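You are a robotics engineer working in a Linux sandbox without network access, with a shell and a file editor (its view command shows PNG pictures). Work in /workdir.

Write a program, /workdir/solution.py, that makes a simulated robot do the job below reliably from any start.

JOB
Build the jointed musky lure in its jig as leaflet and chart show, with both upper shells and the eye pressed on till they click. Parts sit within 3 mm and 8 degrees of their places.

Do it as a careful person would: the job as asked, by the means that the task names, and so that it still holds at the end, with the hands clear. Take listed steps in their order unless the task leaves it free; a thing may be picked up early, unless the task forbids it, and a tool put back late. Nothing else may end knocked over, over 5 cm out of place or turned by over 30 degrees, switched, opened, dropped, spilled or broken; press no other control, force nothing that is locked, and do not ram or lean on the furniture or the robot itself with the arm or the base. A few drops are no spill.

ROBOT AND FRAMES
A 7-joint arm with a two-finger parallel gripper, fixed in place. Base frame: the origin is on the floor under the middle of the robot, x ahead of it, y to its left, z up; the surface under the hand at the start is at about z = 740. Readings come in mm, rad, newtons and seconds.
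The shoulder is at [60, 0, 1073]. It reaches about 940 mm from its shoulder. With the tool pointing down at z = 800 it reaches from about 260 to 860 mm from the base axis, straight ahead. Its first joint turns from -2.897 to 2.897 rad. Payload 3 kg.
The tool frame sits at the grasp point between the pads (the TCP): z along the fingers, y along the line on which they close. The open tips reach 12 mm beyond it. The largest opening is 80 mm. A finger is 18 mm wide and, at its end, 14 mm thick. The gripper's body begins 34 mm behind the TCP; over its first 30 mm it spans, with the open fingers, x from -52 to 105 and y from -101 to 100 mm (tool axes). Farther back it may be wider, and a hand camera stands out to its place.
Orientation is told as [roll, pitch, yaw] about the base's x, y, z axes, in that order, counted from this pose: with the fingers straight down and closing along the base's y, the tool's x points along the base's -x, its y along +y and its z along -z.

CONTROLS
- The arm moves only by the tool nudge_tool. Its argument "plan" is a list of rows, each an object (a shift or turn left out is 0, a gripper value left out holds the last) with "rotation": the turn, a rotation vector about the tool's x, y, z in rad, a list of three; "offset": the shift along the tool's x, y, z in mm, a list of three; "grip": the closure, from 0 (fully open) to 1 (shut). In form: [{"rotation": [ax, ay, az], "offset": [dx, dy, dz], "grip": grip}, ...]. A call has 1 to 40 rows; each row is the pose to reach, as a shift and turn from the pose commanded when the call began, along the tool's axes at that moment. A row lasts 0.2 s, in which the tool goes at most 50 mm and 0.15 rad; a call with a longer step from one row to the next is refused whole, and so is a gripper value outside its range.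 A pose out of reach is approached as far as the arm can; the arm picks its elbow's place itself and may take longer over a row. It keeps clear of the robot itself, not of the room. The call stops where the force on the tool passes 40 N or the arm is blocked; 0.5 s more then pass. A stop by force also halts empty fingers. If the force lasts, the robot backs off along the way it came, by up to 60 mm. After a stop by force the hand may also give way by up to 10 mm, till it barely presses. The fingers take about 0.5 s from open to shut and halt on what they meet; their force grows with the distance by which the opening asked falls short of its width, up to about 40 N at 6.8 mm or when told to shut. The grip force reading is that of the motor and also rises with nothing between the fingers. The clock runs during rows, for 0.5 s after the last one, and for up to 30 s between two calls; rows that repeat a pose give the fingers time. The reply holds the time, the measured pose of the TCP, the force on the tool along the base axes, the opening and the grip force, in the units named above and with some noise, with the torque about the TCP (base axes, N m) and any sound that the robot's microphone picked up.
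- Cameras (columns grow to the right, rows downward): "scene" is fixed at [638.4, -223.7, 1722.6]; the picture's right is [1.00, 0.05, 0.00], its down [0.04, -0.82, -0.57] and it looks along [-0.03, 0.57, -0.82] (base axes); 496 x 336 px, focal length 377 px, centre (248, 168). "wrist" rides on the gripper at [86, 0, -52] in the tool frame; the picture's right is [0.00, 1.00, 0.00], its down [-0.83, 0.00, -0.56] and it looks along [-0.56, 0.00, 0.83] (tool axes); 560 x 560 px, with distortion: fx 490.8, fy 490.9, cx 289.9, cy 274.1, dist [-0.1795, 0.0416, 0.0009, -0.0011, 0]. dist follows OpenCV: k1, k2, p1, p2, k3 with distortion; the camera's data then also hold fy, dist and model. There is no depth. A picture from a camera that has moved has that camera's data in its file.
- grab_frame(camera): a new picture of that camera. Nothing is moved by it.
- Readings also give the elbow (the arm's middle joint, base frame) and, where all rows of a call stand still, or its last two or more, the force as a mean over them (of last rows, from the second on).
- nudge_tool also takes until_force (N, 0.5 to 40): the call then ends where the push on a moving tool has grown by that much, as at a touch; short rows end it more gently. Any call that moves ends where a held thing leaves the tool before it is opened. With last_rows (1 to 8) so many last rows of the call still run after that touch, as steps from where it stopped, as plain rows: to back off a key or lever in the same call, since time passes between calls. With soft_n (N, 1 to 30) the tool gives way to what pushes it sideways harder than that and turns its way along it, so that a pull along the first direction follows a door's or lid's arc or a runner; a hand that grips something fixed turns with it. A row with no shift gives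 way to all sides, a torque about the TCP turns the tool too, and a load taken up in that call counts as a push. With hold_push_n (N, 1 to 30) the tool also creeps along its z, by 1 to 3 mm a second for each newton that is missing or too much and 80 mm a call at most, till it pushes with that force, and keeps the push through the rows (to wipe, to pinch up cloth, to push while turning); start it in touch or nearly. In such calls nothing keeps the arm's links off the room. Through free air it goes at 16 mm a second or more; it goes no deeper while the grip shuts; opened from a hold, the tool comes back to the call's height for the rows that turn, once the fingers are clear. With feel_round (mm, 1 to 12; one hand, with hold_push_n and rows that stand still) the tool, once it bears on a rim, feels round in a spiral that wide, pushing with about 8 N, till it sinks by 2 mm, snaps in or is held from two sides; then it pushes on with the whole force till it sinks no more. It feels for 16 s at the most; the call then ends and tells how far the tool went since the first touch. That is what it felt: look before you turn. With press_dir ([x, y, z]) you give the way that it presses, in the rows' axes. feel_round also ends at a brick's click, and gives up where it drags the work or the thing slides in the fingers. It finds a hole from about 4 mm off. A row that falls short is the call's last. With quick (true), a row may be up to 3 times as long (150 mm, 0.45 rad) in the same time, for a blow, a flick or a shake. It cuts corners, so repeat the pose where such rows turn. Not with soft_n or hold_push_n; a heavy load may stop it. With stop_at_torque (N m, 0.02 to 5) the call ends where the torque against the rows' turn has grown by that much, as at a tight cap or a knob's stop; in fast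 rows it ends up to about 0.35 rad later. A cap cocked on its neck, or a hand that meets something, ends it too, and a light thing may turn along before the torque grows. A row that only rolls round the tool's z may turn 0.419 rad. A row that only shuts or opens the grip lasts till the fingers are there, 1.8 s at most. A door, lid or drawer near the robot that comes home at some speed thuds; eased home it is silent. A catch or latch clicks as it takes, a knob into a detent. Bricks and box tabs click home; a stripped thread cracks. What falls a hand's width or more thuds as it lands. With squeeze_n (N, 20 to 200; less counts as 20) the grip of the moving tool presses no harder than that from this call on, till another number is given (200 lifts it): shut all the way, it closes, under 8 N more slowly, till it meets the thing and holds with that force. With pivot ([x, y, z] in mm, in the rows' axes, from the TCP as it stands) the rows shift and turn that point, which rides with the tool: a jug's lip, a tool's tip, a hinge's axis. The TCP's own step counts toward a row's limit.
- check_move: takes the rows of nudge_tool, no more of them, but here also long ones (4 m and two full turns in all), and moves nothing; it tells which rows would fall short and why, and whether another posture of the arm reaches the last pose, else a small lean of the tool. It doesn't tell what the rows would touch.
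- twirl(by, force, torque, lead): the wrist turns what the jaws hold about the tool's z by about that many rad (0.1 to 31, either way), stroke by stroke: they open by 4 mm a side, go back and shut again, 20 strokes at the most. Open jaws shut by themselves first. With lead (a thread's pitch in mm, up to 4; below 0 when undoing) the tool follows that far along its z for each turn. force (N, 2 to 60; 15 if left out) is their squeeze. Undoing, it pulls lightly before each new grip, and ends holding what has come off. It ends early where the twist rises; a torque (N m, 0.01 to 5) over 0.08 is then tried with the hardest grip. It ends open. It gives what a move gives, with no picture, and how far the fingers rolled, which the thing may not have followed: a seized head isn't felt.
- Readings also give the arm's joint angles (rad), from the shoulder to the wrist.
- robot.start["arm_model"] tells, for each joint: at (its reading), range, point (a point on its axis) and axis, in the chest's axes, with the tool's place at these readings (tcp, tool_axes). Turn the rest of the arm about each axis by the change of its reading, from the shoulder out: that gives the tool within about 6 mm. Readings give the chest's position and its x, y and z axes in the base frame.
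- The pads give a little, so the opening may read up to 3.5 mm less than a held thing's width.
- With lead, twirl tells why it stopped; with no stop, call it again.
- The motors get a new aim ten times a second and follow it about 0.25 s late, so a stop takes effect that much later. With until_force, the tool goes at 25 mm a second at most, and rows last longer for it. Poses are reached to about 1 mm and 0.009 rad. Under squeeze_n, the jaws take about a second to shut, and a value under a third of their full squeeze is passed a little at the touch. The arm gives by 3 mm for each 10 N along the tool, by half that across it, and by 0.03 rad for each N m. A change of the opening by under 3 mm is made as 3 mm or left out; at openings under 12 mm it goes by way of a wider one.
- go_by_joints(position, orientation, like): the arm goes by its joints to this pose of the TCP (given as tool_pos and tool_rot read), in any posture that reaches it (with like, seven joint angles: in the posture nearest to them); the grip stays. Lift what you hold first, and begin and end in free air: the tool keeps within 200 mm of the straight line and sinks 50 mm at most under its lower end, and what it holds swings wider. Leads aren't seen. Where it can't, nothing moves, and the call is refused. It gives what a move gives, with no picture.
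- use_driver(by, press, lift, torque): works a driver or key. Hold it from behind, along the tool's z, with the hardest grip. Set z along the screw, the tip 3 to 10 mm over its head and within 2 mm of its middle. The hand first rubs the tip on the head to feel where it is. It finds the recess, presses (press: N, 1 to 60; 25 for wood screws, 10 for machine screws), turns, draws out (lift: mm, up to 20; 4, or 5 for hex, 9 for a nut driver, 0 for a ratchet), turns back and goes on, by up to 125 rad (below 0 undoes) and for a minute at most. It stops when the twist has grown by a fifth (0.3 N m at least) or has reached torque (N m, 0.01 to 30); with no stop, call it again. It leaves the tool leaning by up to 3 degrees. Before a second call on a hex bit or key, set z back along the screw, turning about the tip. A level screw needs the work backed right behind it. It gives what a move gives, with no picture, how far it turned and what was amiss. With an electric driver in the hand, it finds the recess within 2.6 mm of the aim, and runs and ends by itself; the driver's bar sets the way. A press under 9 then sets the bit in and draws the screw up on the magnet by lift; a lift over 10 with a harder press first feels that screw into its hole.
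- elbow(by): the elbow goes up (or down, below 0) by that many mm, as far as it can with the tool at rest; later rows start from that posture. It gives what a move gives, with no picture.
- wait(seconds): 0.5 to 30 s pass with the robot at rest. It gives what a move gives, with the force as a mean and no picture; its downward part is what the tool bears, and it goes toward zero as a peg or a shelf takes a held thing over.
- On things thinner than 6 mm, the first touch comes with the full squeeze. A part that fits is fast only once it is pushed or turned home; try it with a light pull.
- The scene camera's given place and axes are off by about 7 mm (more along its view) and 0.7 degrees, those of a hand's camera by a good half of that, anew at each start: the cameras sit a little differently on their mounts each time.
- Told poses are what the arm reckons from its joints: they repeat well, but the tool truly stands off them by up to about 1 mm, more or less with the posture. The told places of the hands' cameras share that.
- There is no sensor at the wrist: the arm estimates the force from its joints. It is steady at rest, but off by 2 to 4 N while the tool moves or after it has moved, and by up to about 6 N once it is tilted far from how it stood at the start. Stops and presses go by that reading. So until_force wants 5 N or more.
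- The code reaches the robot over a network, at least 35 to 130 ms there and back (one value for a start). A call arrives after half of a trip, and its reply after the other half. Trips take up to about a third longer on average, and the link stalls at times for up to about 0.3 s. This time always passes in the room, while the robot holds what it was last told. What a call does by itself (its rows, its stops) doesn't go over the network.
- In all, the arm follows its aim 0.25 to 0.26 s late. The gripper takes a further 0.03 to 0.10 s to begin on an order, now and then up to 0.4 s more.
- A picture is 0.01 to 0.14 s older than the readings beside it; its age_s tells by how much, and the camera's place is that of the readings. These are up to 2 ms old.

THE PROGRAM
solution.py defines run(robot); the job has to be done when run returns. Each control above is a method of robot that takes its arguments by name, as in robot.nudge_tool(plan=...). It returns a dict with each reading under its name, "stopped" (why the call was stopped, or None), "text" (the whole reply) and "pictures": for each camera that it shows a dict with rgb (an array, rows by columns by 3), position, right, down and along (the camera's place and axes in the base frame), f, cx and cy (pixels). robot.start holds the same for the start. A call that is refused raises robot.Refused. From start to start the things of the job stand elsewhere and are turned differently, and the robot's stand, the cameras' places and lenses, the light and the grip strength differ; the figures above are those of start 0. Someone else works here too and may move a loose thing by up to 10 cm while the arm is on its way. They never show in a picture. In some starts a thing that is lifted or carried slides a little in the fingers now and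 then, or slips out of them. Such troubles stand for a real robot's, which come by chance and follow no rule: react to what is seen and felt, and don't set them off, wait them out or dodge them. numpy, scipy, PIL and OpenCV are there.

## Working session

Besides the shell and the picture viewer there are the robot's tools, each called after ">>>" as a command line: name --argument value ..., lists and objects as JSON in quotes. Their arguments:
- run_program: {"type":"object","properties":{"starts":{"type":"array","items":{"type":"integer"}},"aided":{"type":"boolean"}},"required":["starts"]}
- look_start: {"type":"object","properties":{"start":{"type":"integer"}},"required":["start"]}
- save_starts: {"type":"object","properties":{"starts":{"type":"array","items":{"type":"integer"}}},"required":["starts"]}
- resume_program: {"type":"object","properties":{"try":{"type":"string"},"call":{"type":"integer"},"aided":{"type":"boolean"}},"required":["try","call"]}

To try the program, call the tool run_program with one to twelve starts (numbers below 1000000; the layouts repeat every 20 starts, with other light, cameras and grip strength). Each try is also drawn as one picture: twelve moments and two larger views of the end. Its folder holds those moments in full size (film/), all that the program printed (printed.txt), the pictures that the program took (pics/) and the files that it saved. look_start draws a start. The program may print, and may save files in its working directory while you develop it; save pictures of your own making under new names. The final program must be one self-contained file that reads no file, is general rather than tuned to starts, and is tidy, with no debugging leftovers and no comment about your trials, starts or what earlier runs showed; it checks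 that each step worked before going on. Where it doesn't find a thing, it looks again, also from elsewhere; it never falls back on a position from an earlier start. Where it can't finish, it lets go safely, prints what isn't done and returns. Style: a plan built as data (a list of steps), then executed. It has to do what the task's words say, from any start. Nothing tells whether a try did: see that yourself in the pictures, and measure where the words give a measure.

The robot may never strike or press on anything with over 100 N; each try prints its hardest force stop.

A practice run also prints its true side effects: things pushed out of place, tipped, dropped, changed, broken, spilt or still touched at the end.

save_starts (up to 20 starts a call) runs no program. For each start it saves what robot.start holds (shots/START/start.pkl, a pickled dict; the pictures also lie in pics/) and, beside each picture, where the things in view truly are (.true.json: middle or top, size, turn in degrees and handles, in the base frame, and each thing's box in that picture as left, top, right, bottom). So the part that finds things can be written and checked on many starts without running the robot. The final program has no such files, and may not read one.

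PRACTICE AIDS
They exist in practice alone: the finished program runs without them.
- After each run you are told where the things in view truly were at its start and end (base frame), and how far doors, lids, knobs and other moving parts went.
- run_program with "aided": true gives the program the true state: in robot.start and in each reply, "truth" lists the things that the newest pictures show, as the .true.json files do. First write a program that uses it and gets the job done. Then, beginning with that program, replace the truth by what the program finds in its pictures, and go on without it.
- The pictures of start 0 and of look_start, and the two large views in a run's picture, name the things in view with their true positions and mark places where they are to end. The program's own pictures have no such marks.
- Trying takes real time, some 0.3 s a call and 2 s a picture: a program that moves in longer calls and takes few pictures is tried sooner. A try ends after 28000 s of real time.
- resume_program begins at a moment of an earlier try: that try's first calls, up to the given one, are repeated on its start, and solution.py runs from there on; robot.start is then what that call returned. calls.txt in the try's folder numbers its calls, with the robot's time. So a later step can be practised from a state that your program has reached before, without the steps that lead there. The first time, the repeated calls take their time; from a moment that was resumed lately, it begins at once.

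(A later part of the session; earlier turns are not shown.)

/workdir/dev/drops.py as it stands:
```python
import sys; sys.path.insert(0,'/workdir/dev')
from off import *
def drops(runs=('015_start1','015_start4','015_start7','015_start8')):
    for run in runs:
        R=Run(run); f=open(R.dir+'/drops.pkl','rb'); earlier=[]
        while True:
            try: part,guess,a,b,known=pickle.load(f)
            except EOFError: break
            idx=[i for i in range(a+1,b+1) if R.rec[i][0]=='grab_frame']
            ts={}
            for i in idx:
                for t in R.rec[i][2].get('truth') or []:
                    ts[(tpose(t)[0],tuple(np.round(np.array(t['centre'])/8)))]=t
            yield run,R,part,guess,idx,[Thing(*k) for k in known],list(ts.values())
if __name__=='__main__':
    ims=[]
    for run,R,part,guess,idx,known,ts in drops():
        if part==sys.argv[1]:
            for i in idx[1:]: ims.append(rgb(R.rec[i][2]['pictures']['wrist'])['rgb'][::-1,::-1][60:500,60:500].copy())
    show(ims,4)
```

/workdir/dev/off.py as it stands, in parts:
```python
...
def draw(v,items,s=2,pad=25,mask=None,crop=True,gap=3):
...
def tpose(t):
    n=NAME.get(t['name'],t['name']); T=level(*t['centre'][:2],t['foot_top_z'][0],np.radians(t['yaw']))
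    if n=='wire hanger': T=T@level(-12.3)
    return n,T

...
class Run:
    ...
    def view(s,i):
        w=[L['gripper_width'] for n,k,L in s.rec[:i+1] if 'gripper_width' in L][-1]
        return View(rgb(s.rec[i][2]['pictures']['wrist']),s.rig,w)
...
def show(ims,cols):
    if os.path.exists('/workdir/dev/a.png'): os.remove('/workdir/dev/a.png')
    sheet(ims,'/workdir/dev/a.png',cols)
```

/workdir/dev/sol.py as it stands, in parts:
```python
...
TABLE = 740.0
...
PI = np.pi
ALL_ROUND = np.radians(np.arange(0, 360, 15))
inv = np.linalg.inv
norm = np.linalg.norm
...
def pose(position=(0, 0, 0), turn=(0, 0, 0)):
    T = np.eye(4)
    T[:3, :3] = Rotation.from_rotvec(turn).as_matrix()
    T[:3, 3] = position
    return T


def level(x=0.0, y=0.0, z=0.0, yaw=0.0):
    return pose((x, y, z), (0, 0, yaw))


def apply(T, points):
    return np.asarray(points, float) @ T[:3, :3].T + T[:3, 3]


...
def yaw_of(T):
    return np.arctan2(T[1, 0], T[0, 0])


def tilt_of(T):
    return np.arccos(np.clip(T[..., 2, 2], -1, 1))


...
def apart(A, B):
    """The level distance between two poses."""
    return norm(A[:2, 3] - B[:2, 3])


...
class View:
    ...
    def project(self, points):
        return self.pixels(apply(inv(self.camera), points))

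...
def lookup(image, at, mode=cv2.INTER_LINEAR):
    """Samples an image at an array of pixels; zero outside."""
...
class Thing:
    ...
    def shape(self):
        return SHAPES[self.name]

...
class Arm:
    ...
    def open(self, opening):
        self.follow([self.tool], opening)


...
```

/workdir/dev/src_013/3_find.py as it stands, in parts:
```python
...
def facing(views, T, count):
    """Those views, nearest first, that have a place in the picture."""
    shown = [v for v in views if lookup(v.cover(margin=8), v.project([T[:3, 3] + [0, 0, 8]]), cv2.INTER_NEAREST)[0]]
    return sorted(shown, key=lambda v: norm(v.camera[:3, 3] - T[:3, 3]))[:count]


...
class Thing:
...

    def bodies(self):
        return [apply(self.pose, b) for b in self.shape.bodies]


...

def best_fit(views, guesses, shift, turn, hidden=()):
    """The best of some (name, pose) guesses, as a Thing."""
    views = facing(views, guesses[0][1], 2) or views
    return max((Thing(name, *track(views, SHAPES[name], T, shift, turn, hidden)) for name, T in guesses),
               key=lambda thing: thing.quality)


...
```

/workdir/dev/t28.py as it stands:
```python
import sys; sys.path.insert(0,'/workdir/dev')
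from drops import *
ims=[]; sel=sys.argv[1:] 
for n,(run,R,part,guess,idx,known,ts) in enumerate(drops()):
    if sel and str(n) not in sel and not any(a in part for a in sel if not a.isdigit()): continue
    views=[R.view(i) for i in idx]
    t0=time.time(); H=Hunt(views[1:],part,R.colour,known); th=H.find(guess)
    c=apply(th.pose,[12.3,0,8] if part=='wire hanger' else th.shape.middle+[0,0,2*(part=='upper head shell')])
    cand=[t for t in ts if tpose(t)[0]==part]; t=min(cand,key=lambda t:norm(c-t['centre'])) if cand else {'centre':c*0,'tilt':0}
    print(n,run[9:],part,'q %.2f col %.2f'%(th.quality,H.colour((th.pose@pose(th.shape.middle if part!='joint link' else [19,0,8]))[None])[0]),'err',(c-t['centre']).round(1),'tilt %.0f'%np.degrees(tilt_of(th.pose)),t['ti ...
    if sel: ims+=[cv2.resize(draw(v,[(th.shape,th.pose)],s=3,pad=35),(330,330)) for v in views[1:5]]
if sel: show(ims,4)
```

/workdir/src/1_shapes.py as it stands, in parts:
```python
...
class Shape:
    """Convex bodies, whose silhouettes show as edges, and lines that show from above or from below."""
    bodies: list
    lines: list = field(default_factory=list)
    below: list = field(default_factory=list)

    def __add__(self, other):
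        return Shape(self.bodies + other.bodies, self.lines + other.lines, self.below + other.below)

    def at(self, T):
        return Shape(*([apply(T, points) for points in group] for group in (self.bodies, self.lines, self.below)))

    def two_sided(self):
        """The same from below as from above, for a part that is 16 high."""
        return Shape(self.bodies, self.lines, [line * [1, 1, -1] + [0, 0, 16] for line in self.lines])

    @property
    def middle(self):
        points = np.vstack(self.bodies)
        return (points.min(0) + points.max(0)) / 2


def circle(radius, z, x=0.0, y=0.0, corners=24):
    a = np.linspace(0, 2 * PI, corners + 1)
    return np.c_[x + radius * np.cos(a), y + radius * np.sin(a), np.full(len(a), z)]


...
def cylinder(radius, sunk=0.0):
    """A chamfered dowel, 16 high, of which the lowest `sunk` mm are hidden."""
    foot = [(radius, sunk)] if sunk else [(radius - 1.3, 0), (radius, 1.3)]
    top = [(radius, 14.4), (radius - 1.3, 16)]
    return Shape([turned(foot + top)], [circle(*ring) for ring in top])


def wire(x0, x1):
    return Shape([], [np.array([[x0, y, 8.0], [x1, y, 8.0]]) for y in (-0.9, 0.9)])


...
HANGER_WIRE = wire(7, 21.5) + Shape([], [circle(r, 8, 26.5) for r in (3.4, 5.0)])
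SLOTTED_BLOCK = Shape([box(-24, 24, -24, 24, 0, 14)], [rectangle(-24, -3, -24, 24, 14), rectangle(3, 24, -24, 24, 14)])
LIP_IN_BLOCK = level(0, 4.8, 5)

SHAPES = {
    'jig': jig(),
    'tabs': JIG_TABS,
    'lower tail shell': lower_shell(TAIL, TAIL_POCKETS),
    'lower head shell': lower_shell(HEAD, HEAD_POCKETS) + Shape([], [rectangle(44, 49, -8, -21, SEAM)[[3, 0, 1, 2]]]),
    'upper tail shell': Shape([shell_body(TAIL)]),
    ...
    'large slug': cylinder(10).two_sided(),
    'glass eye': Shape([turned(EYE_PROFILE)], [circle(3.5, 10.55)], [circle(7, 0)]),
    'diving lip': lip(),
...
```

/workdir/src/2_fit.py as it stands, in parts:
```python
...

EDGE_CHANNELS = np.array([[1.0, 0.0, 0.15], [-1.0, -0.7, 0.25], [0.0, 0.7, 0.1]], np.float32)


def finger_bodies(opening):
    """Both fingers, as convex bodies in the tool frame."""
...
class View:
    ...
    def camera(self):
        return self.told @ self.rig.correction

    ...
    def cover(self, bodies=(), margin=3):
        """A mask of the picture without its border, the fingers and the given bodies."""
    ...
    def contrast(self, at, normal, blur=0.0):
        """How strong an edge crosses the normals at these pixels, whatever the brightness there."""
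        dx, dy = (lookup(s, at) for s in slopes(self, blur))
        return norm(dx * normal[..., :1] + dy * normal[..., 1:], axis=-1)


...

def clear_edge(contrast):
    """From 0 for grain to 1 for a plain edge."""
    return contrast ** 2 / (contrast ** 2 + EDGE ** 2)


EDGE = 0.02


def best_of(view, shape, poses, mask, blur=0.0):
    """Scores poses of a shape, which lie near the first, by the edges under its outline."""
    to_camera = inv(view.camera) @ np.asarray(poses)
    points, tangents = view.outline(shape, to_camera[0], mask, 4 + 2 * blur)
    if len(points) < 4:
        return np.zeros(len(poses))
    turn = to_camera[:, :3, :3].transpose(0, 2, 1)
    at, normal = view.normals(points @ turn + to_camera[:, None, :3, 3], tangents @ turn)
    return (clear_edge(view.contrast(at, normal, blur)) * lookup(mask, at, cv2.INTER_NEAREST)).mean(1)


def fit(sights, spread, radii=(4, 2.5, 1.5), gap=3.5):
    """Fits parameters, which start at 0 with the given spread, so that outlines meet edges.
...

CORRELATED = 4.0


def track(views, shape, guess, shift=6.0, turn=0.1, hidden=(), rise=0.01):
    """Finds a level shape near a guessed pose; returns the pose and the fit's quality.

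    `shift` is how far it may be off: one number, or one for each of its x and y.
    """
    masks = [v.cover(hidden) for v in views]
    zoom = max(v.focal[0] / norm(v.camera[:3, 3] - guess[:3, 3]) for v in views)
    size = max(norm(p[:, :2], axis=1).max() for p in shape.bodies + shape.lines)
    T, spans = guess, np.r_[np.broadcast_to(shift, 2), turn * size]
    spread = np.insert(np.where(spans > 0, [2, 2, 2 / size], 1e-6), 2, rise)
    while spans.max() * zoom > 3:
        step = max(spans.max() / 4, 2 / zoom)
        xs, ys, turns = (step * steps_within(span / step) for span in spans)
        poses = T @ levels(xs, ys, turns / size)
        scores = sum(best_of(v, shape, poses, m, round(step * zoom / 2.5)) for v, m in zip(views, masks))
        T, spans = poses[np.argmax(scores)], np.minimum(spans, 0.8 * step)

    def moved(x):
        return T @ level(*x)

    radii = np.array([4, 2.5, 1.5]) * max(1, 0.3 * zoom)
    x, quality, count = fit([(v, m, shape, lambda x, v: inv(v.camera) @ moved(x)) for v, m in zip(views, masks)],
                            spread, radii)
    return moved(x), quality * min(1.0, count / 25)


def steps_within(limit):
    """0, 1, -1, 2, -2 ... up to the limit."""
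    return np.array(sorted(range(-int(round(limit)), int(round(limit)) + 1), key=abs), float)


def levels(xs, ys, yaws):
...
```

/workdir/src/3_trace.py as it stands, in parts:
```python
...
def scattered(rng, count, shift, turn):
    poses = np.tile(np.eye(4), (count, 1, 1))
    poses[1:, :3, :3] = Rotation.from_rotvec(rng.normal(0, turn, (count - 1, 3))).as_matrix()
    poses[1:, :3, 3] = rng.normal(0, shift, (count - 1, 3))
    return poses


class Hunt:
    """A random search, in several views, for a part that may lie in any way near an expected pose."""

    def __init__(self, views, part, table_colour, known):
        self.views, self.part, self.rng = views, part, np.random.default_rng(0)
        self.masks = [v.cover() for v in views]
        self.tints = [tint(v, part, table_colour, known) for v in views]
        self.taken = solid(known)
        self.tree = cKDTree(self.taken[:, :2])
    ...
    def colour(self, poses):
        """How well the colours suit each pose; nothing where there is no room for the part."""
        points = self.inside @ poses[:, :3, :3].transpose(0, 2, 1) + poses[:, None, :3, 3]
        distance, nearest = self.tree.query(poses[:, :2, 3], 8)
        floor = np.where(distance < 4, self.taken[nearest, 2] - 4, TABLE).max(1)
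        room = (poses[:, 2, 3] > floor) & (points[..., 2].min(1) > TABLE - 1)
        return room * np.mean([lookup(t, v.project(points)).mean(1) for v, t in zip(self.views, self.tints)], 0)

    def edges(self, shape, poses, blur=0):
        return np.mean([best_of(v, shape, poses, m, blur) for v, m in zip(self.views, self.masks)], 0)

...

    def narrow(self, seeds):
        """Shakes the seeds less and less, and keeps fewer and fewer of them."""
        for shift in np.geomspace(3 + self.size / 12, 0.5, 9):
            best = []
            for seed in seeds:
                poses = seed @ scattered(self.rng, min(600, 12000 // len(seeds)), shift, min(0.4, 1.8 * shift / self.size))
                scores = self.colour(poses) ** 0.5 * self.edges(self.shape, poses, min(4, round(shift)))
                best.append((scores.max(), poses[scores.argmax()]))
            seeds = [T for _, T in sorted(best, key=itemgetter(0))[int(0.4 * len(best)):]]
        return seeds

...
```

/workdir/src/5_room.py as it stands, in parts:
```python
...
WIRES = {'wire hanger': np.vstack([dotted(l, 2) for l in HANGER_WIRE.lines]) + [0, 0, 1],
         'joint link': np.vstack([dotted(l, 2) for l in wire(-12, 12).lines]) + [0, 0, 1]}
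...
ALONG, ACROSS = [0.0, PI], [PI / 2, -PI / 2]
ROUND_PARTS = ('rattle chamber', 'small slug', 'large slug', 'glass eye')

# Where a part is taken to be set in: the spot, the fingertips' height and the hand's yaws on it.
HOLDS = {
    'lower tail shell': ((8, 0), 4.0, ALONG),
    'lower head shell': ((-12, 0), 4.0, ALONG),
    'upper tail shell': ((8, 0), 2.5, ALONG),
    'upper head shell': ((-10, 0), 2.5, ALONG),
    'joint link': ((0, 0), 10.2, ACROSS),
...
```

```bash
cd /workdir && cp -r src dev/src_015
python3 - <<'E'
import re
p='src/2_fit.py'; s=open(p).read()
old=s[s.index('def track('):s.index('def steps_within')]
new='''def track(views, shape, guess, shift=6.0, turn=0.1, hidden=()):
    """Finds a shape that may have slid and turned on the level; returns its pose and the fit's quality.

    `shift` is how far it may be off: one number, or one for each of its x and y.
    """
    masks = [v.cover(hidden) for v in views]
    zoom = max(v.focal[0] / norm(v.camera[:3, 3] - guess[:3, 3]) for v in views)
    size = max(norm(p[:, :2], axis=1).max() for p in shape.bodies + shape.lines)
    T, spans = level(*guess[:3, 3], yaw_of(guess)), np.r_[np.broadcast_to(shift, 2), turn * size]
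    lean = inv(T) @ guess
    spread = np.where(spans > 0, [2, 2, 2 / size], 1e-6)
    while spans.max() * zoom > 3:
        step = max(spans.max() / 4, 2 / zoom)
        xs, ys, turns = (step * steps_within(span / step) for span in spans)
        poses = T @ levels(xs, ys, turns / size)
        scores = sum(best_of(v, shape, poses @ lean, m, round(step * zoom / 2.5)) for v, m in zip(views, masks))
        T, spans = poses[np.argmax(scores)], np.minimum(spans, 0.8 * step)

    def moved(x):
        return T @ level(x[0], x[1], 0, x[2]) @ lean

    radii = np.array([4, 2.5, 1.5]) * max(1, 0.3 * zoom)
    x, quality, count = fit([(v, m, shape, lambda x, v: inv(v.camera) @ moved(x)) for v, m in zip(views, masks)],
                            spread, radii)
    return moved(x), quality * min(1.0, count / 25)


'''
s=s.replace(old,new); open(p,'w').write(s)
E
grep -n "rise" src/*.py dev/t*.py | head; sed -n 1,12p dev/t10.py
```

```text
dev/t12.py:5:    T,q=track([v],SHAPES[n],T0,4,0.04); T2,q2=track([v],SHAPES[n],T0,4,0.04,rise=2)
dev/t14.py:16:        k=len(spread); spread+=[3,3,.03]; T=track([R.view(ii[0])],SHAPES[n],R.truth(ii[0],n)[0],3,.03,rise=2)[0]; T[2,3]=740
from off import *
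import sol
sol.dbg=lambda *a: print(*[round(x,2) if isinstance(x,float) else x for x in a]) if a[0]=='choose' and (a[4]>1 or not a[6]) else None
for s in sys.argv[1:]:
    r=Replay(f'runs/010_start{s}'); b=Builder(r); b.survey()
    for st in PLAN:
        t0=time.time()
        try:
            th,g=b.choose(st,b.candidates(st.part))
            while not g.direct:
                b.loose.remove(th); b.held=Thing(th.part,inv(g.tool)); b.width=g.width; b.arm.tool=th.pose@g.tool
                th.pose=b.free_spot(b.candidates(st.part)[:1] if th.part!=st.part else ()); print('   to',th.pose[:2,3]); b.loose.append(th); b.held=None; th,g=b.choose(st,b.candidates(st.part))
```

```bash
cd /workdir && (time python3 dev/t28.py) 2>&1 | cut -c1-150
```

```text
0 1 upper tail shell q 0.83 col 0.68 err [ 0.5 -0.4 -0.1] tilt 22 22 off guess 24 5s
1 1 large slug q 0.76 col 0.79 err [0.6 0.  0. ] tilt 0 0 off guess 40 4s
2 1 upper head shell q 0.63 col 0.89 err [0.8 0.4 0.2] tilt 14 13 off guess 51 7s
3 1 wire hanger q 0.62 col 0.91 err [ 0.7 -0.5  0. ] tilt 15 16 off guess 42 4s
4 1 glass eye q 0.74 col 0.73 err [ 0.4  0.6 -1.9] tilt 177 0 off guess 41 3s
5 1 diving lip q 0.50 col 0.99 err [ 0.7 -0.4  1.1] tilt 111 104 off guess 65 4s
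6 1 wire hanger q 0.24 col 0.94 err [ 15.1 -33.6  -6.3] tilt 100 0 off guess 96 3s
7 4 large slug q 0.79 col 0.83 err [-0.4  0.7  0.4] tilt 1 0 off guess 81 3s
8 4 upper tail shell q 0.84 col 0.47 err [-0.2  1.   0.4] tilt 15 15 off guess 45 4s
9 4 rattle chamber q 0.80 col 0.99 err [519.1 387.3 760.4] tilt 0 0 off guess 61 3s
10 7 joint link q 0.73 col 0.88 err [-0.3 -0.2 -0.2] tilt 1 0 off guess 43 3s
11 7 large slug q 0.84 col 0.90 err [-1.1 -0.8  0.1] tilt 1 0 off guess 36 4s
12 7 wire hanger q 0.58 col 0.84 err [ 49.6 -19.4  -3. ] tilt 4 90 off guess 83 3s
13 7 wire hanger q 0.58 col 0.85 err [ 47.4 -20.2  -3.2] tilt 3 90 off guess 76 3s
14 7 wire hanger q 0.72 col 0.91 err [-0.7 -1.   0.2] tilt 0 0 off guess 59 3s
15 7 rattle chamber q 0.75 col 0.82 err [-1.4 -0.3 -0.7] tilt 91 90 off guess 104 3s
16 7 small slug q 0.36 col 0.29 err [-127.2 -156.5   -3. ] tilt 143 90 off guess 6 3s
17 7 wire hanger q 0.60 col 0.85 err [ 47.6 -20.4  -2.9] tilt 5 90 off guess 68 3s
18 7 upper head shell q 0.73 col 0.32 err [-0.8 -0.4  0.2] tilt 19 18 off guess 59 7s
19 7 lower head shell q 0.79 col 0.89 err [-1.   0.  -0.8] tilt 5 5 off guess 64 11s
20 7 glass eye q 0.34 col 0.98 err [-207.4  -45.1   22.6] tilt 106 0 off guess 105 3s
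21 7 upper tail shell q 0.31 col 0.86 err [-25.3 100.9  -4. ] tilt 26 39 off guess 73 4s
22 7 diving lip q 0.42 col 0.45 err [-4.9 -3.4 12.1] tilt 73 19 off guess 38 4s
23 8 wire hanger q 0.65 col 0.70 err [ 0.3  1.2 -0. ] tilt 180 0 off guess 40 3s
24 8 diving lip q 0.56 col 0.82 err [ 0.3  0.6 -0.4] tilt 88 90 off guess 51 4s
25 8 upper head shell q 0.80 col 0.90 err [0.6 1.7 0.1] tilt 17 17 off guess 58 7s
26 8 glass eye q 0.70 col 0.99 err [0.7 0.8 0.9] tilt 174 180 off guess 19 2s
27 8 large slug q 0.42 col 0.79 err [ 1.3  0.9 -1.1] tilt 3 90 off guess 62 3s
28 8 upper tail shell q 0.82 col 1.00 err [1.3 1.5 0.3] tilt 179 180 off guess 38 4s
29 8 wire hanger q 0.58 col 0.90 err [ 0.3  0.3 -0.7] tilt 89 90 off guess 32 3s

real	2m5.986s
user	2m4.519s
sys	0m2.377s
```

```bash
cd /workdir && python3 dev/t28.py 4 26 27 5 | cut -c1-120
```

```text
4 1 glass eye q 0.74 col 0.73 err [ 0.4  0.6 -1.9] tilt 177 0 off guess 41 3s
5 1 diving lip q 0.50 col 0.99 err [ 0.7 -0.4  1.1] tilt 111 104 off guess 65 4s
26 8 glass eye q 0.70 col 0.99 err [0.7 0.8 0.9] tilt 174 180 off guess 19 3s
27 8 large slug q 0.42 col 0.79 err [ 1.3  0.9 -1.1] tilt 3 90 off guess 62 4s
```

View /workdir/dev/a.png

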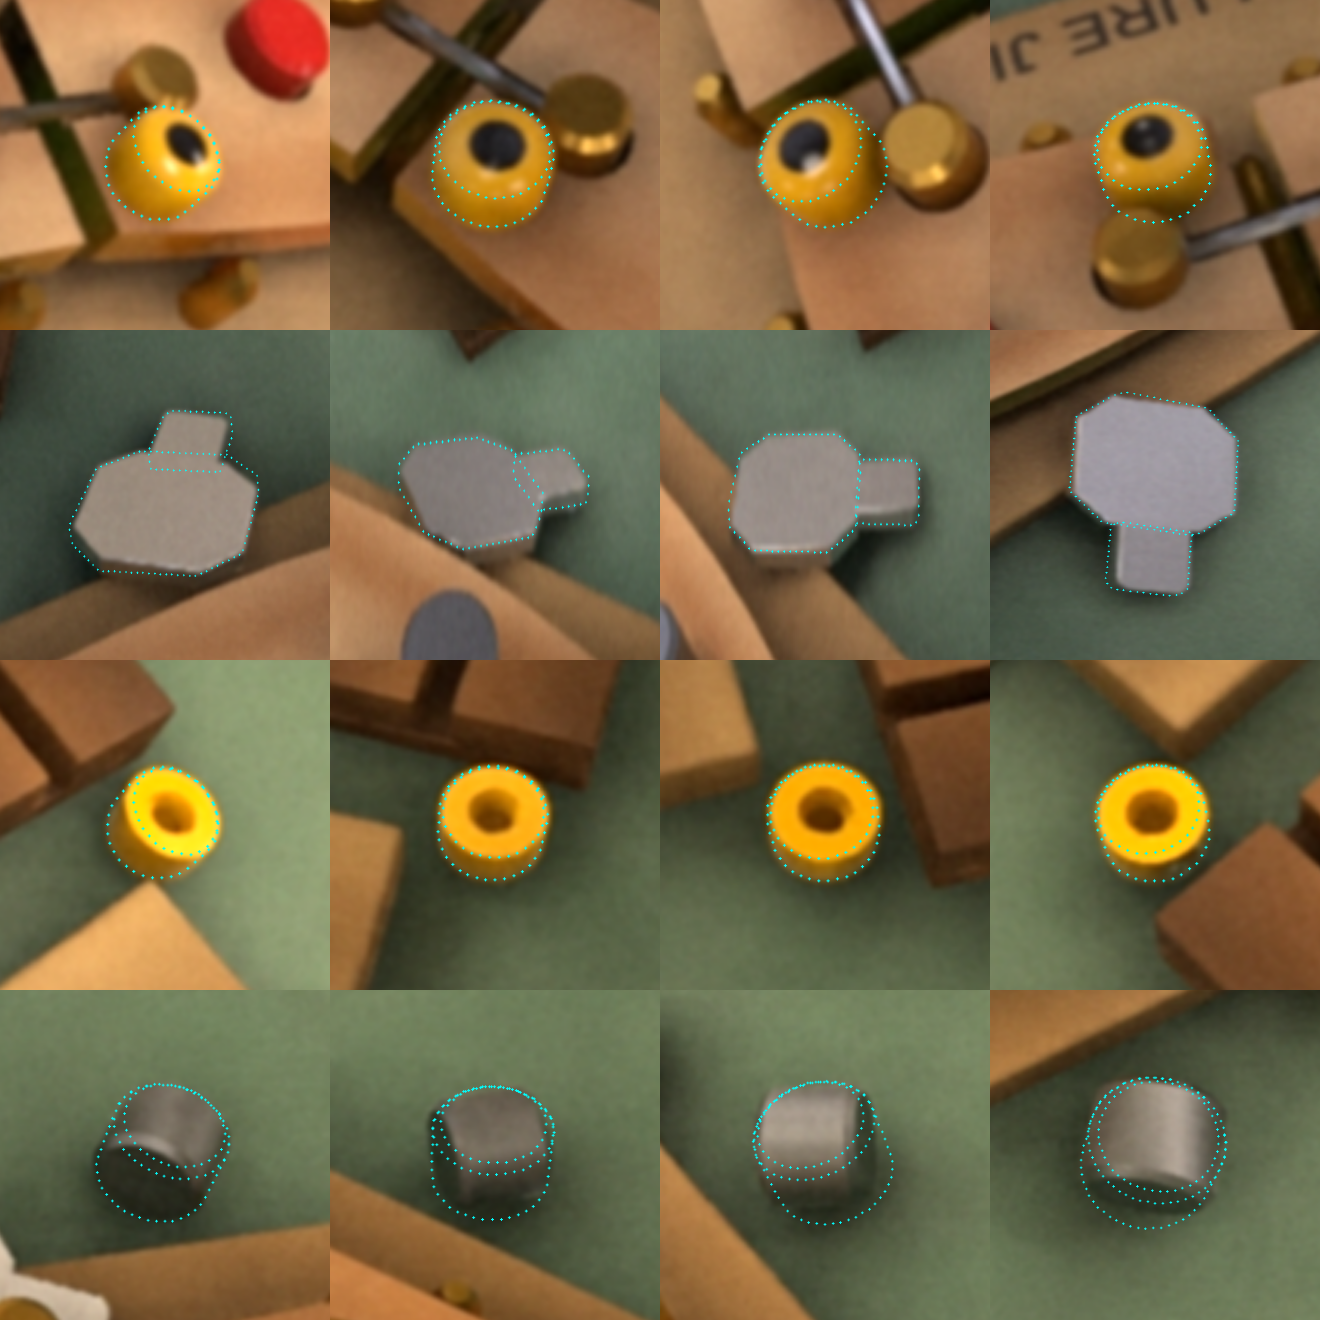

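```bash
cd /workdir && python3 - <<'E'
p='src/1_shapes.py'; s=open(p).read()
s=s.replace("[circle(3.5, 10.55)], [circle(7, 0)])","[circle(3.5, 10.55)], [circle(7, 0), circle(3.1, 0)])")
s=s.replace("""LIP_IN_BLOCK = level(0, 4.8, 5)
""","""LIP_IN_BLOCK = level(0, 4.8, 5)
ROUND_PARTS = ('rattle chamber', 'small slug', 'large slug', 'glass eye')

# How a part that is the same either way up turns over into itself.
FLIPS = {name: pose((0, 0, 16), (PI, 0, 0)) for name in ('joint link', 'wire hanger') + ROUND_PARTS[:3]}
FLIPS['diving lip'] = pose((0, 0, 36), (0, PI, 0))
""")
open(p,'w').write(s)
p='src/5_room.py'; s=open(p).read()
s=s.replace("ROUND_PARTS = ('rattle chamber', 'small slug', 'large slug', 'glass eye')\n","")
open(p,'w').write(s)

p='src/3_trace.py'; s=open(p).read()
old=s[s.index('    def narrow('):]
new='''    def narrow(self, seeds, shake):
        """Shakes the seeds less and less, and keeps fewer and fewer of them."""
        for shift in np.geomspace(shake, 0.5, 9):
            best = []
            for seed in seeds:
                poses = seed @ scattered(self.rng, min(600, 12000 // len(seeds)), shift, min(0.4, 1.8 * shift / self.size))
                scores = self.colour(poses) ** 0.5 * self.edges(self.shape, poses, min(4, round(shift)))
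                best.append((scores.max(), poses[scores.argmax()]))
            seeds = [T for _, T in sorted(best, key=itemgetter(0))[int(0.4 * len(best)):]]
        return seeds

    def with_wire(self, barrel):
        """The hanger or link to which a barrel belongs."""
        offset = level(19 * (self.part == 'joint link'))
        rest = HANGER_WIRE if self.part == 'wire hanger' else wire(7, 31) + cylinder(6).at(level(38))
        fans = [barrel @ level(yaw=yaw) @ pose((0, 0, 8)) @ scattered(self.rng, 150, 0.4, 0.1) @ pose((0, 0, -8))
                for yaw in ALL_ROUND]
        return np.vstack(fans)[np.argmax(np.concatenate([self.edges(rest.two_sided(), fan) for fan in fans]))] @ offset

    def refine(self, T):
        shape, middle = SHAPES[self.part], pose(SHAPES[self.part].middle)

        def moved(x):
            return T @ middle @ pose(x[:3], x[3:]) @ inv(middle)

        sights = [(v, m, shape, lambda x, v: inv(v.camera) @ moved(x)) for v, m in zip(self.views, self.masks)]
        x, quality, _ = fit(sights, [2, 2, 2, 0.15, 0.15, 0.15], (5, 3, 2, 1.5))
        return Thing(self.part, right_way_up(self.part, moved(x)), quality)

    def merit(self, thing):
        """The fit's quality; the eye looks alike from both ends, but for its dark pupil."""
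        if self.part != 'glass eye':
            return thing.quality
        upright = thing.pose[2, 2] > 0
        middle = apply(thing.pose, [[0, 0, 10.5 * upright]])
        yellow = np.mean([lookup(t, v.project(middle)) for v, t in zip(self.views, self.tints)]) > 0.2
        return thing.quality - 0.25 * (yellow == upright)

    def find(self, expected):
        """The part as it lies; on the table and level, where that suits the pictures about as well."""
        found = self.narrow(self.seeds(expected), 3 + self.size / 12)
        if 'shell' in self.part:
            found += self.narrow([found[-1] @ pose(turn=turn) for turn in PI * np.eye(3)] * 3, 6)
        else:
            found += self.narrow(found[-1] @ scattered(self.rng, 200, 0.5, 2), 2)
        poses = [self.with_wire(T @ self.centred) if self.part in WIRES else T @ self.centred for T in found]
        best = max((self.refine(T) for T in poses), key=self.merit)
        middle = best.shape.middle
        guess = level(*apply(best.pose, middle)[:2], TABLE, yaw_of(best.pose)) @ level(*-middle[:2])
        upright = best_fit(self.views, [(self.part, guess)], 3, 0 if self.part in ROUND_PARTS else 0.1, count=4)
        return upright if self.merit(upright) > self.merit(best) - 0.05 else best
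'''
s=s.replace(old,new)
s=s.replace('''class Hunt:''','''def right_way_up(part, T):
    return T @ FLIPS[part] if part in FLIPS and T[2, 2] < 0 else T


class Hunt:''')
open(p,'w').write(s)

p='src/3_find.py'; s=open(p).read()
s=s.replace('''def best_fit(views, guesses, shift, turn, hidden=()):
    """The best of some (name, pose) guesses, as a Thing."""
    views = facing(views, guesses[0][1], 2) or views''','''def best_fit(views, guesses, shift, turn, hidden=(), count=2):
    """The best of some (name, pose) guesses, as a Thing, by the nearest `count` views."""
    views = facing(views, guesses[0][1], count) or views''')
s=s.replace('''    def bodies(self):
        return [apply(self.pose, b) for b in self.shape.bodies]
''','''    @property
    def fallen(self):
        """Whether it lies otherwise than level on the table or, for the lip, in its block."""
        return self.name in HOLDS and not np.allclose(self.pose[2], [0, 0, 1, TABLE])

    def bodies(self):
        return [apply(self.pose, b) for b in self.shape.bodies]
''')
open(p,'w').write(s)
E
sed -i 's/idx=\[i for i in range(a+1,b+1)/idx=[i for i in range(a+1,b+1)/' dev/drops.py
python3 - <<'E'
p='/workdir/dev/drops.py'; s=open(p).read()
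s=s.replace("yield run,R,part,guess,idx,[Thing(*k) for k in known],list(ts.values())",
"""known=[Thing(*k) for k in known]
            for t in ts.values():
                n,T=tpose(t)
                if n in HOLDS and not t['tilt'] and n!='diving lip' and norm(T[:2,3]-guess[:2,3])>0 and not any(k.name==n and apart(k.pose,T)<30 for k in known) and (n!=part or (run,len(earlier)) in EXTRA): known.append(Thing(n,T))
            earlier.append(1)
            yield run,R,part,guess,idx,known,list(ts.values())""")
s=s.replace("def drops(","EXTRA={('015_start7',2),('015_start7',3),('015_start7',7)}\ndef drops(")
open(p,'w').write(s)
E
(time python3 dev/t28.py) 2>&1 | cut -c1-150
```

```text
0 1 upper tail shell q 0.83 col 0.68 err [ 0.5 -0.4 -0.1] tilt 22 22 off guess 24 6s
1 1 large slug q 0.76 col 0.79 err [0.6 0.  0. ] tilt 0 0 off guess 40 9s
2 1 upper head shell q 0.63 col 0.89 err [0.8 0.4 0.2] tilt 14 13 off guess 51 8s
3 1 wire hanger q 0.63 col 0.91 err [ 0.7 -0.6 -0.1] tilt 16 16 off guess 42 7s
4 1 glass eye q 0.67 col 0.73 err [ 0.4  0.6 -1.8] tilt 177 0 off guess 41 6s
5 1 diving lip q 0.50 col 0.98 err [ 0.6 -0.3  1.1] tilt 69 104 off guess 65 9s
6 1 wire hanger q 0.29 col 0.90 err [-82.5  -7.7 -23.3] tilt 74 0 off guess 84 7s
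7 4 large slug q 0.74 col 0.82 err [-0.4  1.   0. ] tilt 0 0 off guess 81 9s
8 4 upper tail shell q 0.84 col 0.47 err [-0.2  1.   0.4] tilt 15 15 off guess 45 6s
9 4 rattle chamber q 0.80 col 0.99 err [519.1 387.3 760.4] tilt 0 0 off guess 61 8s
10 7 joint link q 0.72 col 0.88 err [-0.3 -0.3  0. ] tilt 0 0 off guess 43 8s
11 7 large slug q 0.84 col 0.90 err [-1.1 -0.8  0.1] tilt 1 0 off guess 36 8s
12 7 wire hanger q 0.65 col 0.92 err [-0.6  0.  -0.3] tilt 88 90 off guess 73 6s
13 7 wire hanger q 0.63 col 0.92 err [-0.5 -0.8  0.5] tilt 90 90 off guess 73 6s
14 7 wire hanger q 0.72 col 0.91 err [-0.7 -0.9  0. ] tilt 0 0 off guess 59 6s
15 7 rattle chamber q 0.75 col 0.80 err [-1.4 -0.3 -0.7] tilt 89 90 off guess 104 6s
16 7 small slug q 0.36 col 0.00 err [-127.2 -156.6   -2.8] tilt 38 90 off guess 6 6s
17 7 wire hanger q 0.61 col 0.94 err [-0.4  0.   0.2] tilt 89 90 off guess 22 6s
18 7 upper head shell q 0.73 col 0.32 err [-0.8 -0.4  0.2] tilt 19 18 off guess 59 8s
19 7 lower head shell q 0.79 col 0.82 err [-1.   0.  -0.8] tilt 5 5 off guess 64 12s
20 7 glass eye q 0.45 col 0.93 err [-208.5  -43.1   14.6] tilt 90 0 off guess 106 5s
21 7 upper tail shell q 0.31 col 0.77 err [-25.  100.3  -3.9] tilt 26 39 off guess 73 5s
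22 7 diving lip q 0.71 col 0.30 err [-0.8 -0.1 -0. ] tilt 19 19 off guess 41 11s
23 8 wire hanger q 0.65 col 0.66 err [ 0.3  1.2 -0. ] tilt 0 0 off guess 40 8s
24 8 diving lip q 0.56 col 0.82 err [ 0.3  0.6 -0.4] tilt 88 90 off guess 51 11s
25 8 upper head shell q 0.80 col 0.90 err [0.6 1.7 0.1] tilt 17 17 off guess 58 9s
26 8 glass eye q 0.70 col 0.99 err [0.7 0.8 0.9] tilt 174 180 off guess 19 6s
27 8 large slug q 0.38 col 0.76 err [ 1.6  1.1 -2. ] tilt 0 90 off guess 62 8s
28 8 upper tail shell q 0.82 col 1.00 err [1.3 1.5 0.3] tilt 179 180 off guess 38 6s
29 8 wire hanger q 0.58 col 0.90 err [ 0.3  0.3 -0.7] tilt 89 90 off guess 32 7s

real	3m47.384s
user	3m45.598s
sys	0m2.475s
```

```bash
cd /workdir && cat > dev/t29.py <<'E'
import sys; sys.path.insert(0,'/workdir/dev')
from drops import *
ims=[]
for n,(run,R,part,guess,idx,known,ts) in enumerate(drops()):
    if str(n) not in sys.argv[1:]: continue
    views=[R.view(i) for i in idx]; H=Hunt(views[1:],part,R.colour,known)
    t=min([t for t in ts if tpose(t)[0]==part],key=lambda t:norm(guess[:2,3]-t['centre'][:2])); print(n,t['centre'],t['tilt'],t['yaw'],guess[:2,3])
    mid=np.array([12.3,0,8]) if part=='wire hanger' else SHAPES[part].middle
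    c=[H.refine(level(*t['centre'],a)@pose(turn=(np.radians(t['tilt']),0,0))@level(yaw=np.radians(t['yaw'])-a)@pose(-mid)) for a in ALL_ROUND]
    th=max(c,key=lambda t:t.quality); P=(th.pose@inv(H.centred))[None]
    print(th.quality,H.merit(th),'col',H.colour(P),'edges',[H.edges(H.shape,P,b) for b in (0,1,2,3)],np.degrees(tilt_of(th.pose)))
    ims+=[cv2.resize(draw(v,[(th.shape,th.pose)],s=3,pad=35),(300,300)) for v in views[1:5]]
show(ims,4)
E
python3 dev/t29.py 4 6 21 27
```

```text
4 [467.0, 470.0, 775.0] 0 -30.0 [448.67 507.46]
0.8734562126836919 0.8734562126836919 col [0.58] edges [array([0.95]), array([0.96]), array([0.97]), array([0.97])] 1.19229261336282
6 [488.0, 482.0, 777.0] 49 -18.0 [501.83 447.96]
0.6015363920096722 0.6015363920096722 col [0.6] edges [array([0.88]), array([0.9]), array([0.91]), array([0.92])] 49.65437431693789
21 [472.0, 487.0, 775.0] 39 148.0 [428.8  516.63]
0.8586642578974161 0.8586642578974161 col [0.25] edges [array([0.98]), array([0.98]), array([0.99]), array([0.99])] 39.2545060374281
27 [528.0, 519.0, 750.0] 90 94.0 [487.98 474.32]
0.6303226328051212 0.6303226328051212 col [0.72] edges [array([0.75]), array([0.77]), array([0.81]), array([0.83])] 89.97654426808195
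```

View /workdir/dev/a.png

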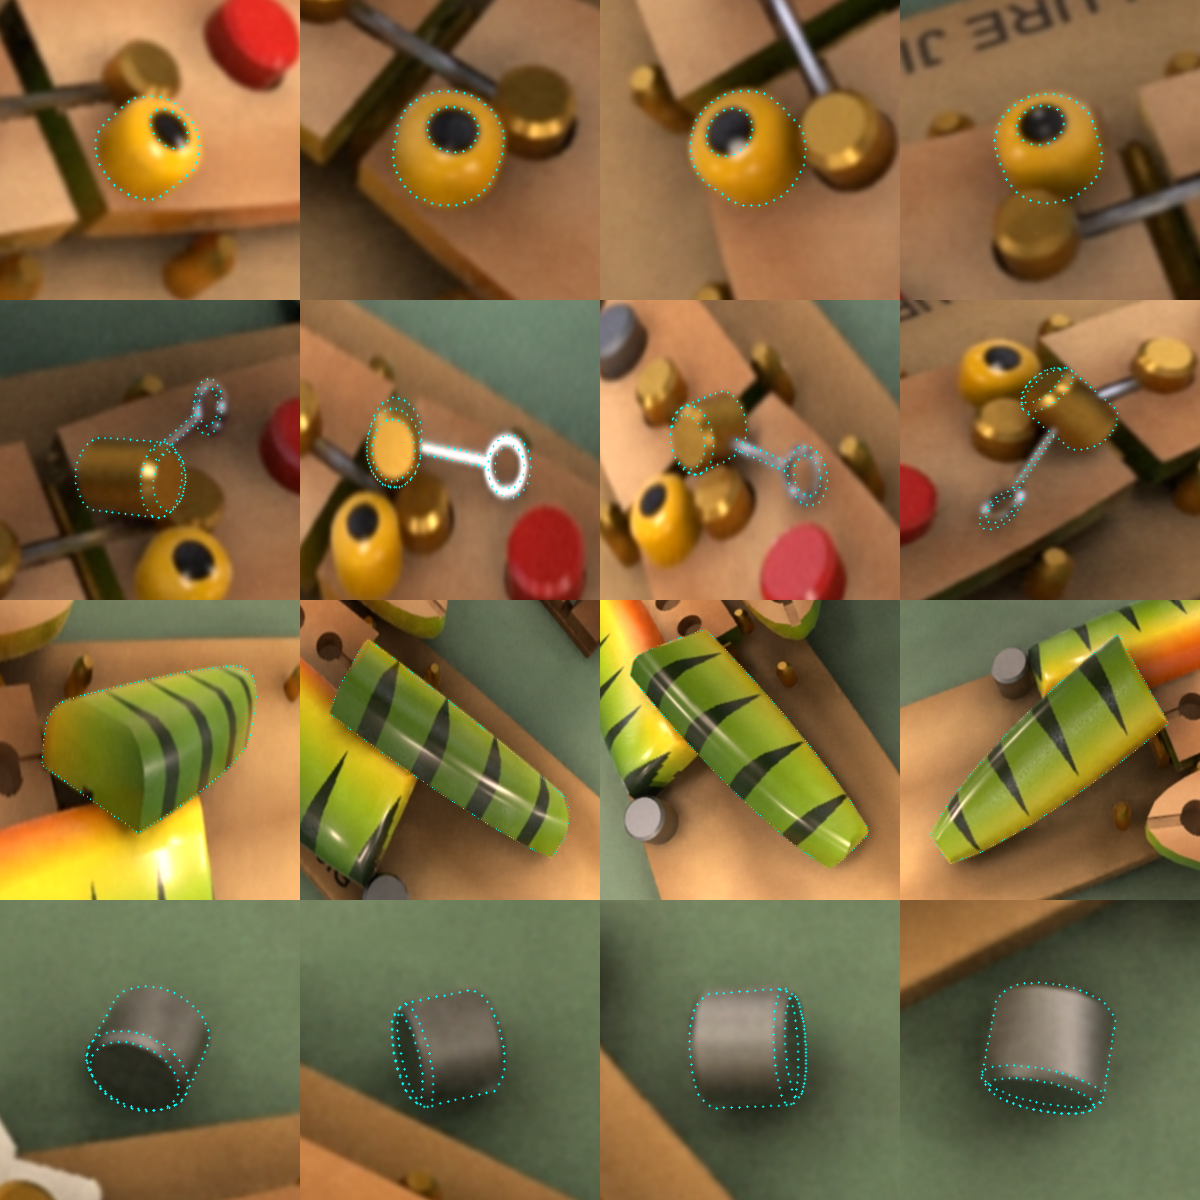

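```bash
cd /workdir && python3 - <<'E'
p='src/3_trace.py'; s=open(p).read()
s=s.replace("scores = self.colour(poses) ** 0.5 * self.edges(self.shape, poses, min(4, round(shift)))",
"scores = np.minimum(self.colour(poses), 0.6) ** 0.5 * self.edges(self.shape, poses, min(4, int(shift)))")
s=s.replace("return np.mean([best_of(v, shape, poses, m, blur) for v, m in zip(self.views, self.masks)], 0)",
"return np.mean([best_of(v, shape, poses, m, blur, 2.5 * EDGE) for v, m in zip(self.views, self.masks)], 0)")
s=s.replace("""            found += self.narrow(found[-1] @ scattered(self.rng, 200, 0.5, 2), 2)""",
"""            found += self.narrow(found[-1] @ scattered(self.rng, 200, 0.5, 2), 1.5)""")
open(p,'w').write(s)
p='src/2_fit.py'; s=open(p).read()
s=s.replace('''def clear_edge(contrast):
    """From 0 for grain to 1 for a plain edge."""
    return contrast ** 2 / (contrast ** 2 + EDGE ** 2)


EDGE = 0.02


def best_of(view, shape, poses, mask, blur=0.0):''','''def clear_edge(contrast, edge=EDGE):
    """From 0 for grain to 1 for a plain edge."""
    return contrast ** 2 / (contrast ** 2 + edge ** 2)


def best_of(view, shape, poses, mask, blur=0.0, edge=EDGE):''')
s=s.replace("return (clear_edge(view.contrast(at, normal, blur)) * lookup","return (clear_edge(view.contrast(at, normal, blur), edge) * lookup")
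s=s.replace("\n\nCORRELATED = 4.0\n\n\ndef track","\n\ndef track")
s=s.replace("[0.0, 0.7, 0.1]], np.float32)\n","[0.0, 0.7, 0.1]], np.float32)\nEDGE = 0.02           # the contrast at which an edge counts half\nCORRELATED = 4.0      # so many points along an edge tell as much as one free measurement\n")
open(p,'w').write(s)
E
(python3 dev/t28.py 0 1 2 3 4 5 6 7 8 9 10 11 12 13 > /tmp/a.txt & python3 dev/t28.py 14 15 16 17 18 19 20 21 22 23 24 25 26 27 28 29 > /tmp/b.txt; wait; cat /tmp/a.txt /tmp/b.txt) 2>&1 | cut -c1-150
```

```text
0 1 upper tail shell q 0.83 col 0.68 err [ 0.5 -0.4 -0.1] tilt 22 22 off guess 24 7s
1 1 large slug q 0.76 col 0.75 err [0.6 0.  0. ] tilt 0 0 off guess 40 11s
2 1 upper head shell q 0.63 col 0.89 err [0.8 0.4 0.2] tilt 14 13 off guess 51 10s
3 1 wire hanger q 0.63 col 0.91 err [ 0.6 -0.5 -0.2] tilt 16 16 off guess 42 8s
4 1 glass eye q 0.87 col 0.62 err [0.4 0.7 0.1] tilt 1 0 off guess 41 6s
5 1 diving lip q 0.50 col 0.98 err [ 0.7 -0.4  1.1] tilt 69 104 off guess 65 9s
6 1 wire hanger q 0.29 col 0.56 err [-95.5 -24.2  -6.9] tilt 37 0 off guess 105 8s
7 4 large slug q 0.75 col 0.81 err [-0.3  1.   0. ] tilt 0 0 off guess 81 9s
8 4 upper tail shell q 0.84 col 0.47 err [-0.2  1.   0.4] tilt 15 15 off guess 45 7s
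9 4 rattle chamber q 0.80 col 0.97 err [519.1 387.3 760.4] tilt 0 0 off guess 61 10s
10 7 joint link q 0.72 col 0.90 err [-0.3 -0.3  0. ] tilt 0 0 off guess 43 8s
11 7 large slug q 0.84 col 0.87 err [-1.1 -0.8  0.1] tilt 1 0 off guess 36 9s
12 7 wire hanger q 0.65 col 0.92 err [-0.6  0.1 -0.3] tilt 88 90 off guess 73 7s
13 7 wire hanger q 0.63 col 0.89 err [-0.4 -0.8  0.5] tilt 90 90 off guess 73 8s
14 7 wire hanger q 0.72 col 0.91 err [-0.7 -0.9  0. ] tilt 0 0 off guess 59 7s
15 7 rattle chamber q 0.76 col 0.82 err [-1.4 -0.2 -0.7] tilt 89 90 off guess 104 8s
16 7 small slug q 0.41 col 0.28 err [-130.7 -163.8   -1.4] tilt 75 90 off guess 9 8s
17 7 wire hanger q 0.66 col 0.85 err [-1.2 -0.4  0.2] tilt 89 90 off guess 103 8s
18 7 upper head shell q 0.73 col 0.32 err [-0.8 -0.4  0.2] tilt 19 18 off guess 59 9s
19 7 lower head shell q 0.79 col 0.82 err [-1.   0.  -0.8] tilt 5 5 off guess 64 15s
20 7 glass eye q 0.49 col 0.93 err [-207.6  -43.4   14.6] tilt 90 0 off guess 105 6s
21 7 upper tail shell q 0.35 col 0.83 err [-26.4 107.9  -6.8] tilt 170 39 off guess 80 6s
22 7 diving lip q 0.71 col 0.30 err [-0.8 -0.1 -0. ] tilt 19 19 off guess 41 14s
23 8 wire hanger q 0.66 col 0.65 err [0.3 1.2 0. ] tilt 0 0 off guess 40 8s
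24 8 diving lip q 0.56 col 0.82 err [ 0.3  0.6 -0.4] tilt 88 90 off guess 51 11s
25 8 upper head shell q 0.80 col 0.90 err [0.6 1.7 0.1] tilt 17 17 off guess 58 10s
26 8 glass eye q 0.71 col 0.99 err [0.7 0.8 0.8] tilt 174 180 off guess 19 7s
27 8 large slug q 0.35 col 0.40 err [-59.4   8.4  20.5] tilt 42 90 off guess 57 10s
28 8 upper tail shell q 0.82 col 1.00 err [1.3 1.5 0.3] tilt 179 180 off guess 38 7s
29 8 wire hanger q 0.58 col 0.90 err [ 0.3  0.3 -0.7] tilt 89 90 off guess 32 7s
```

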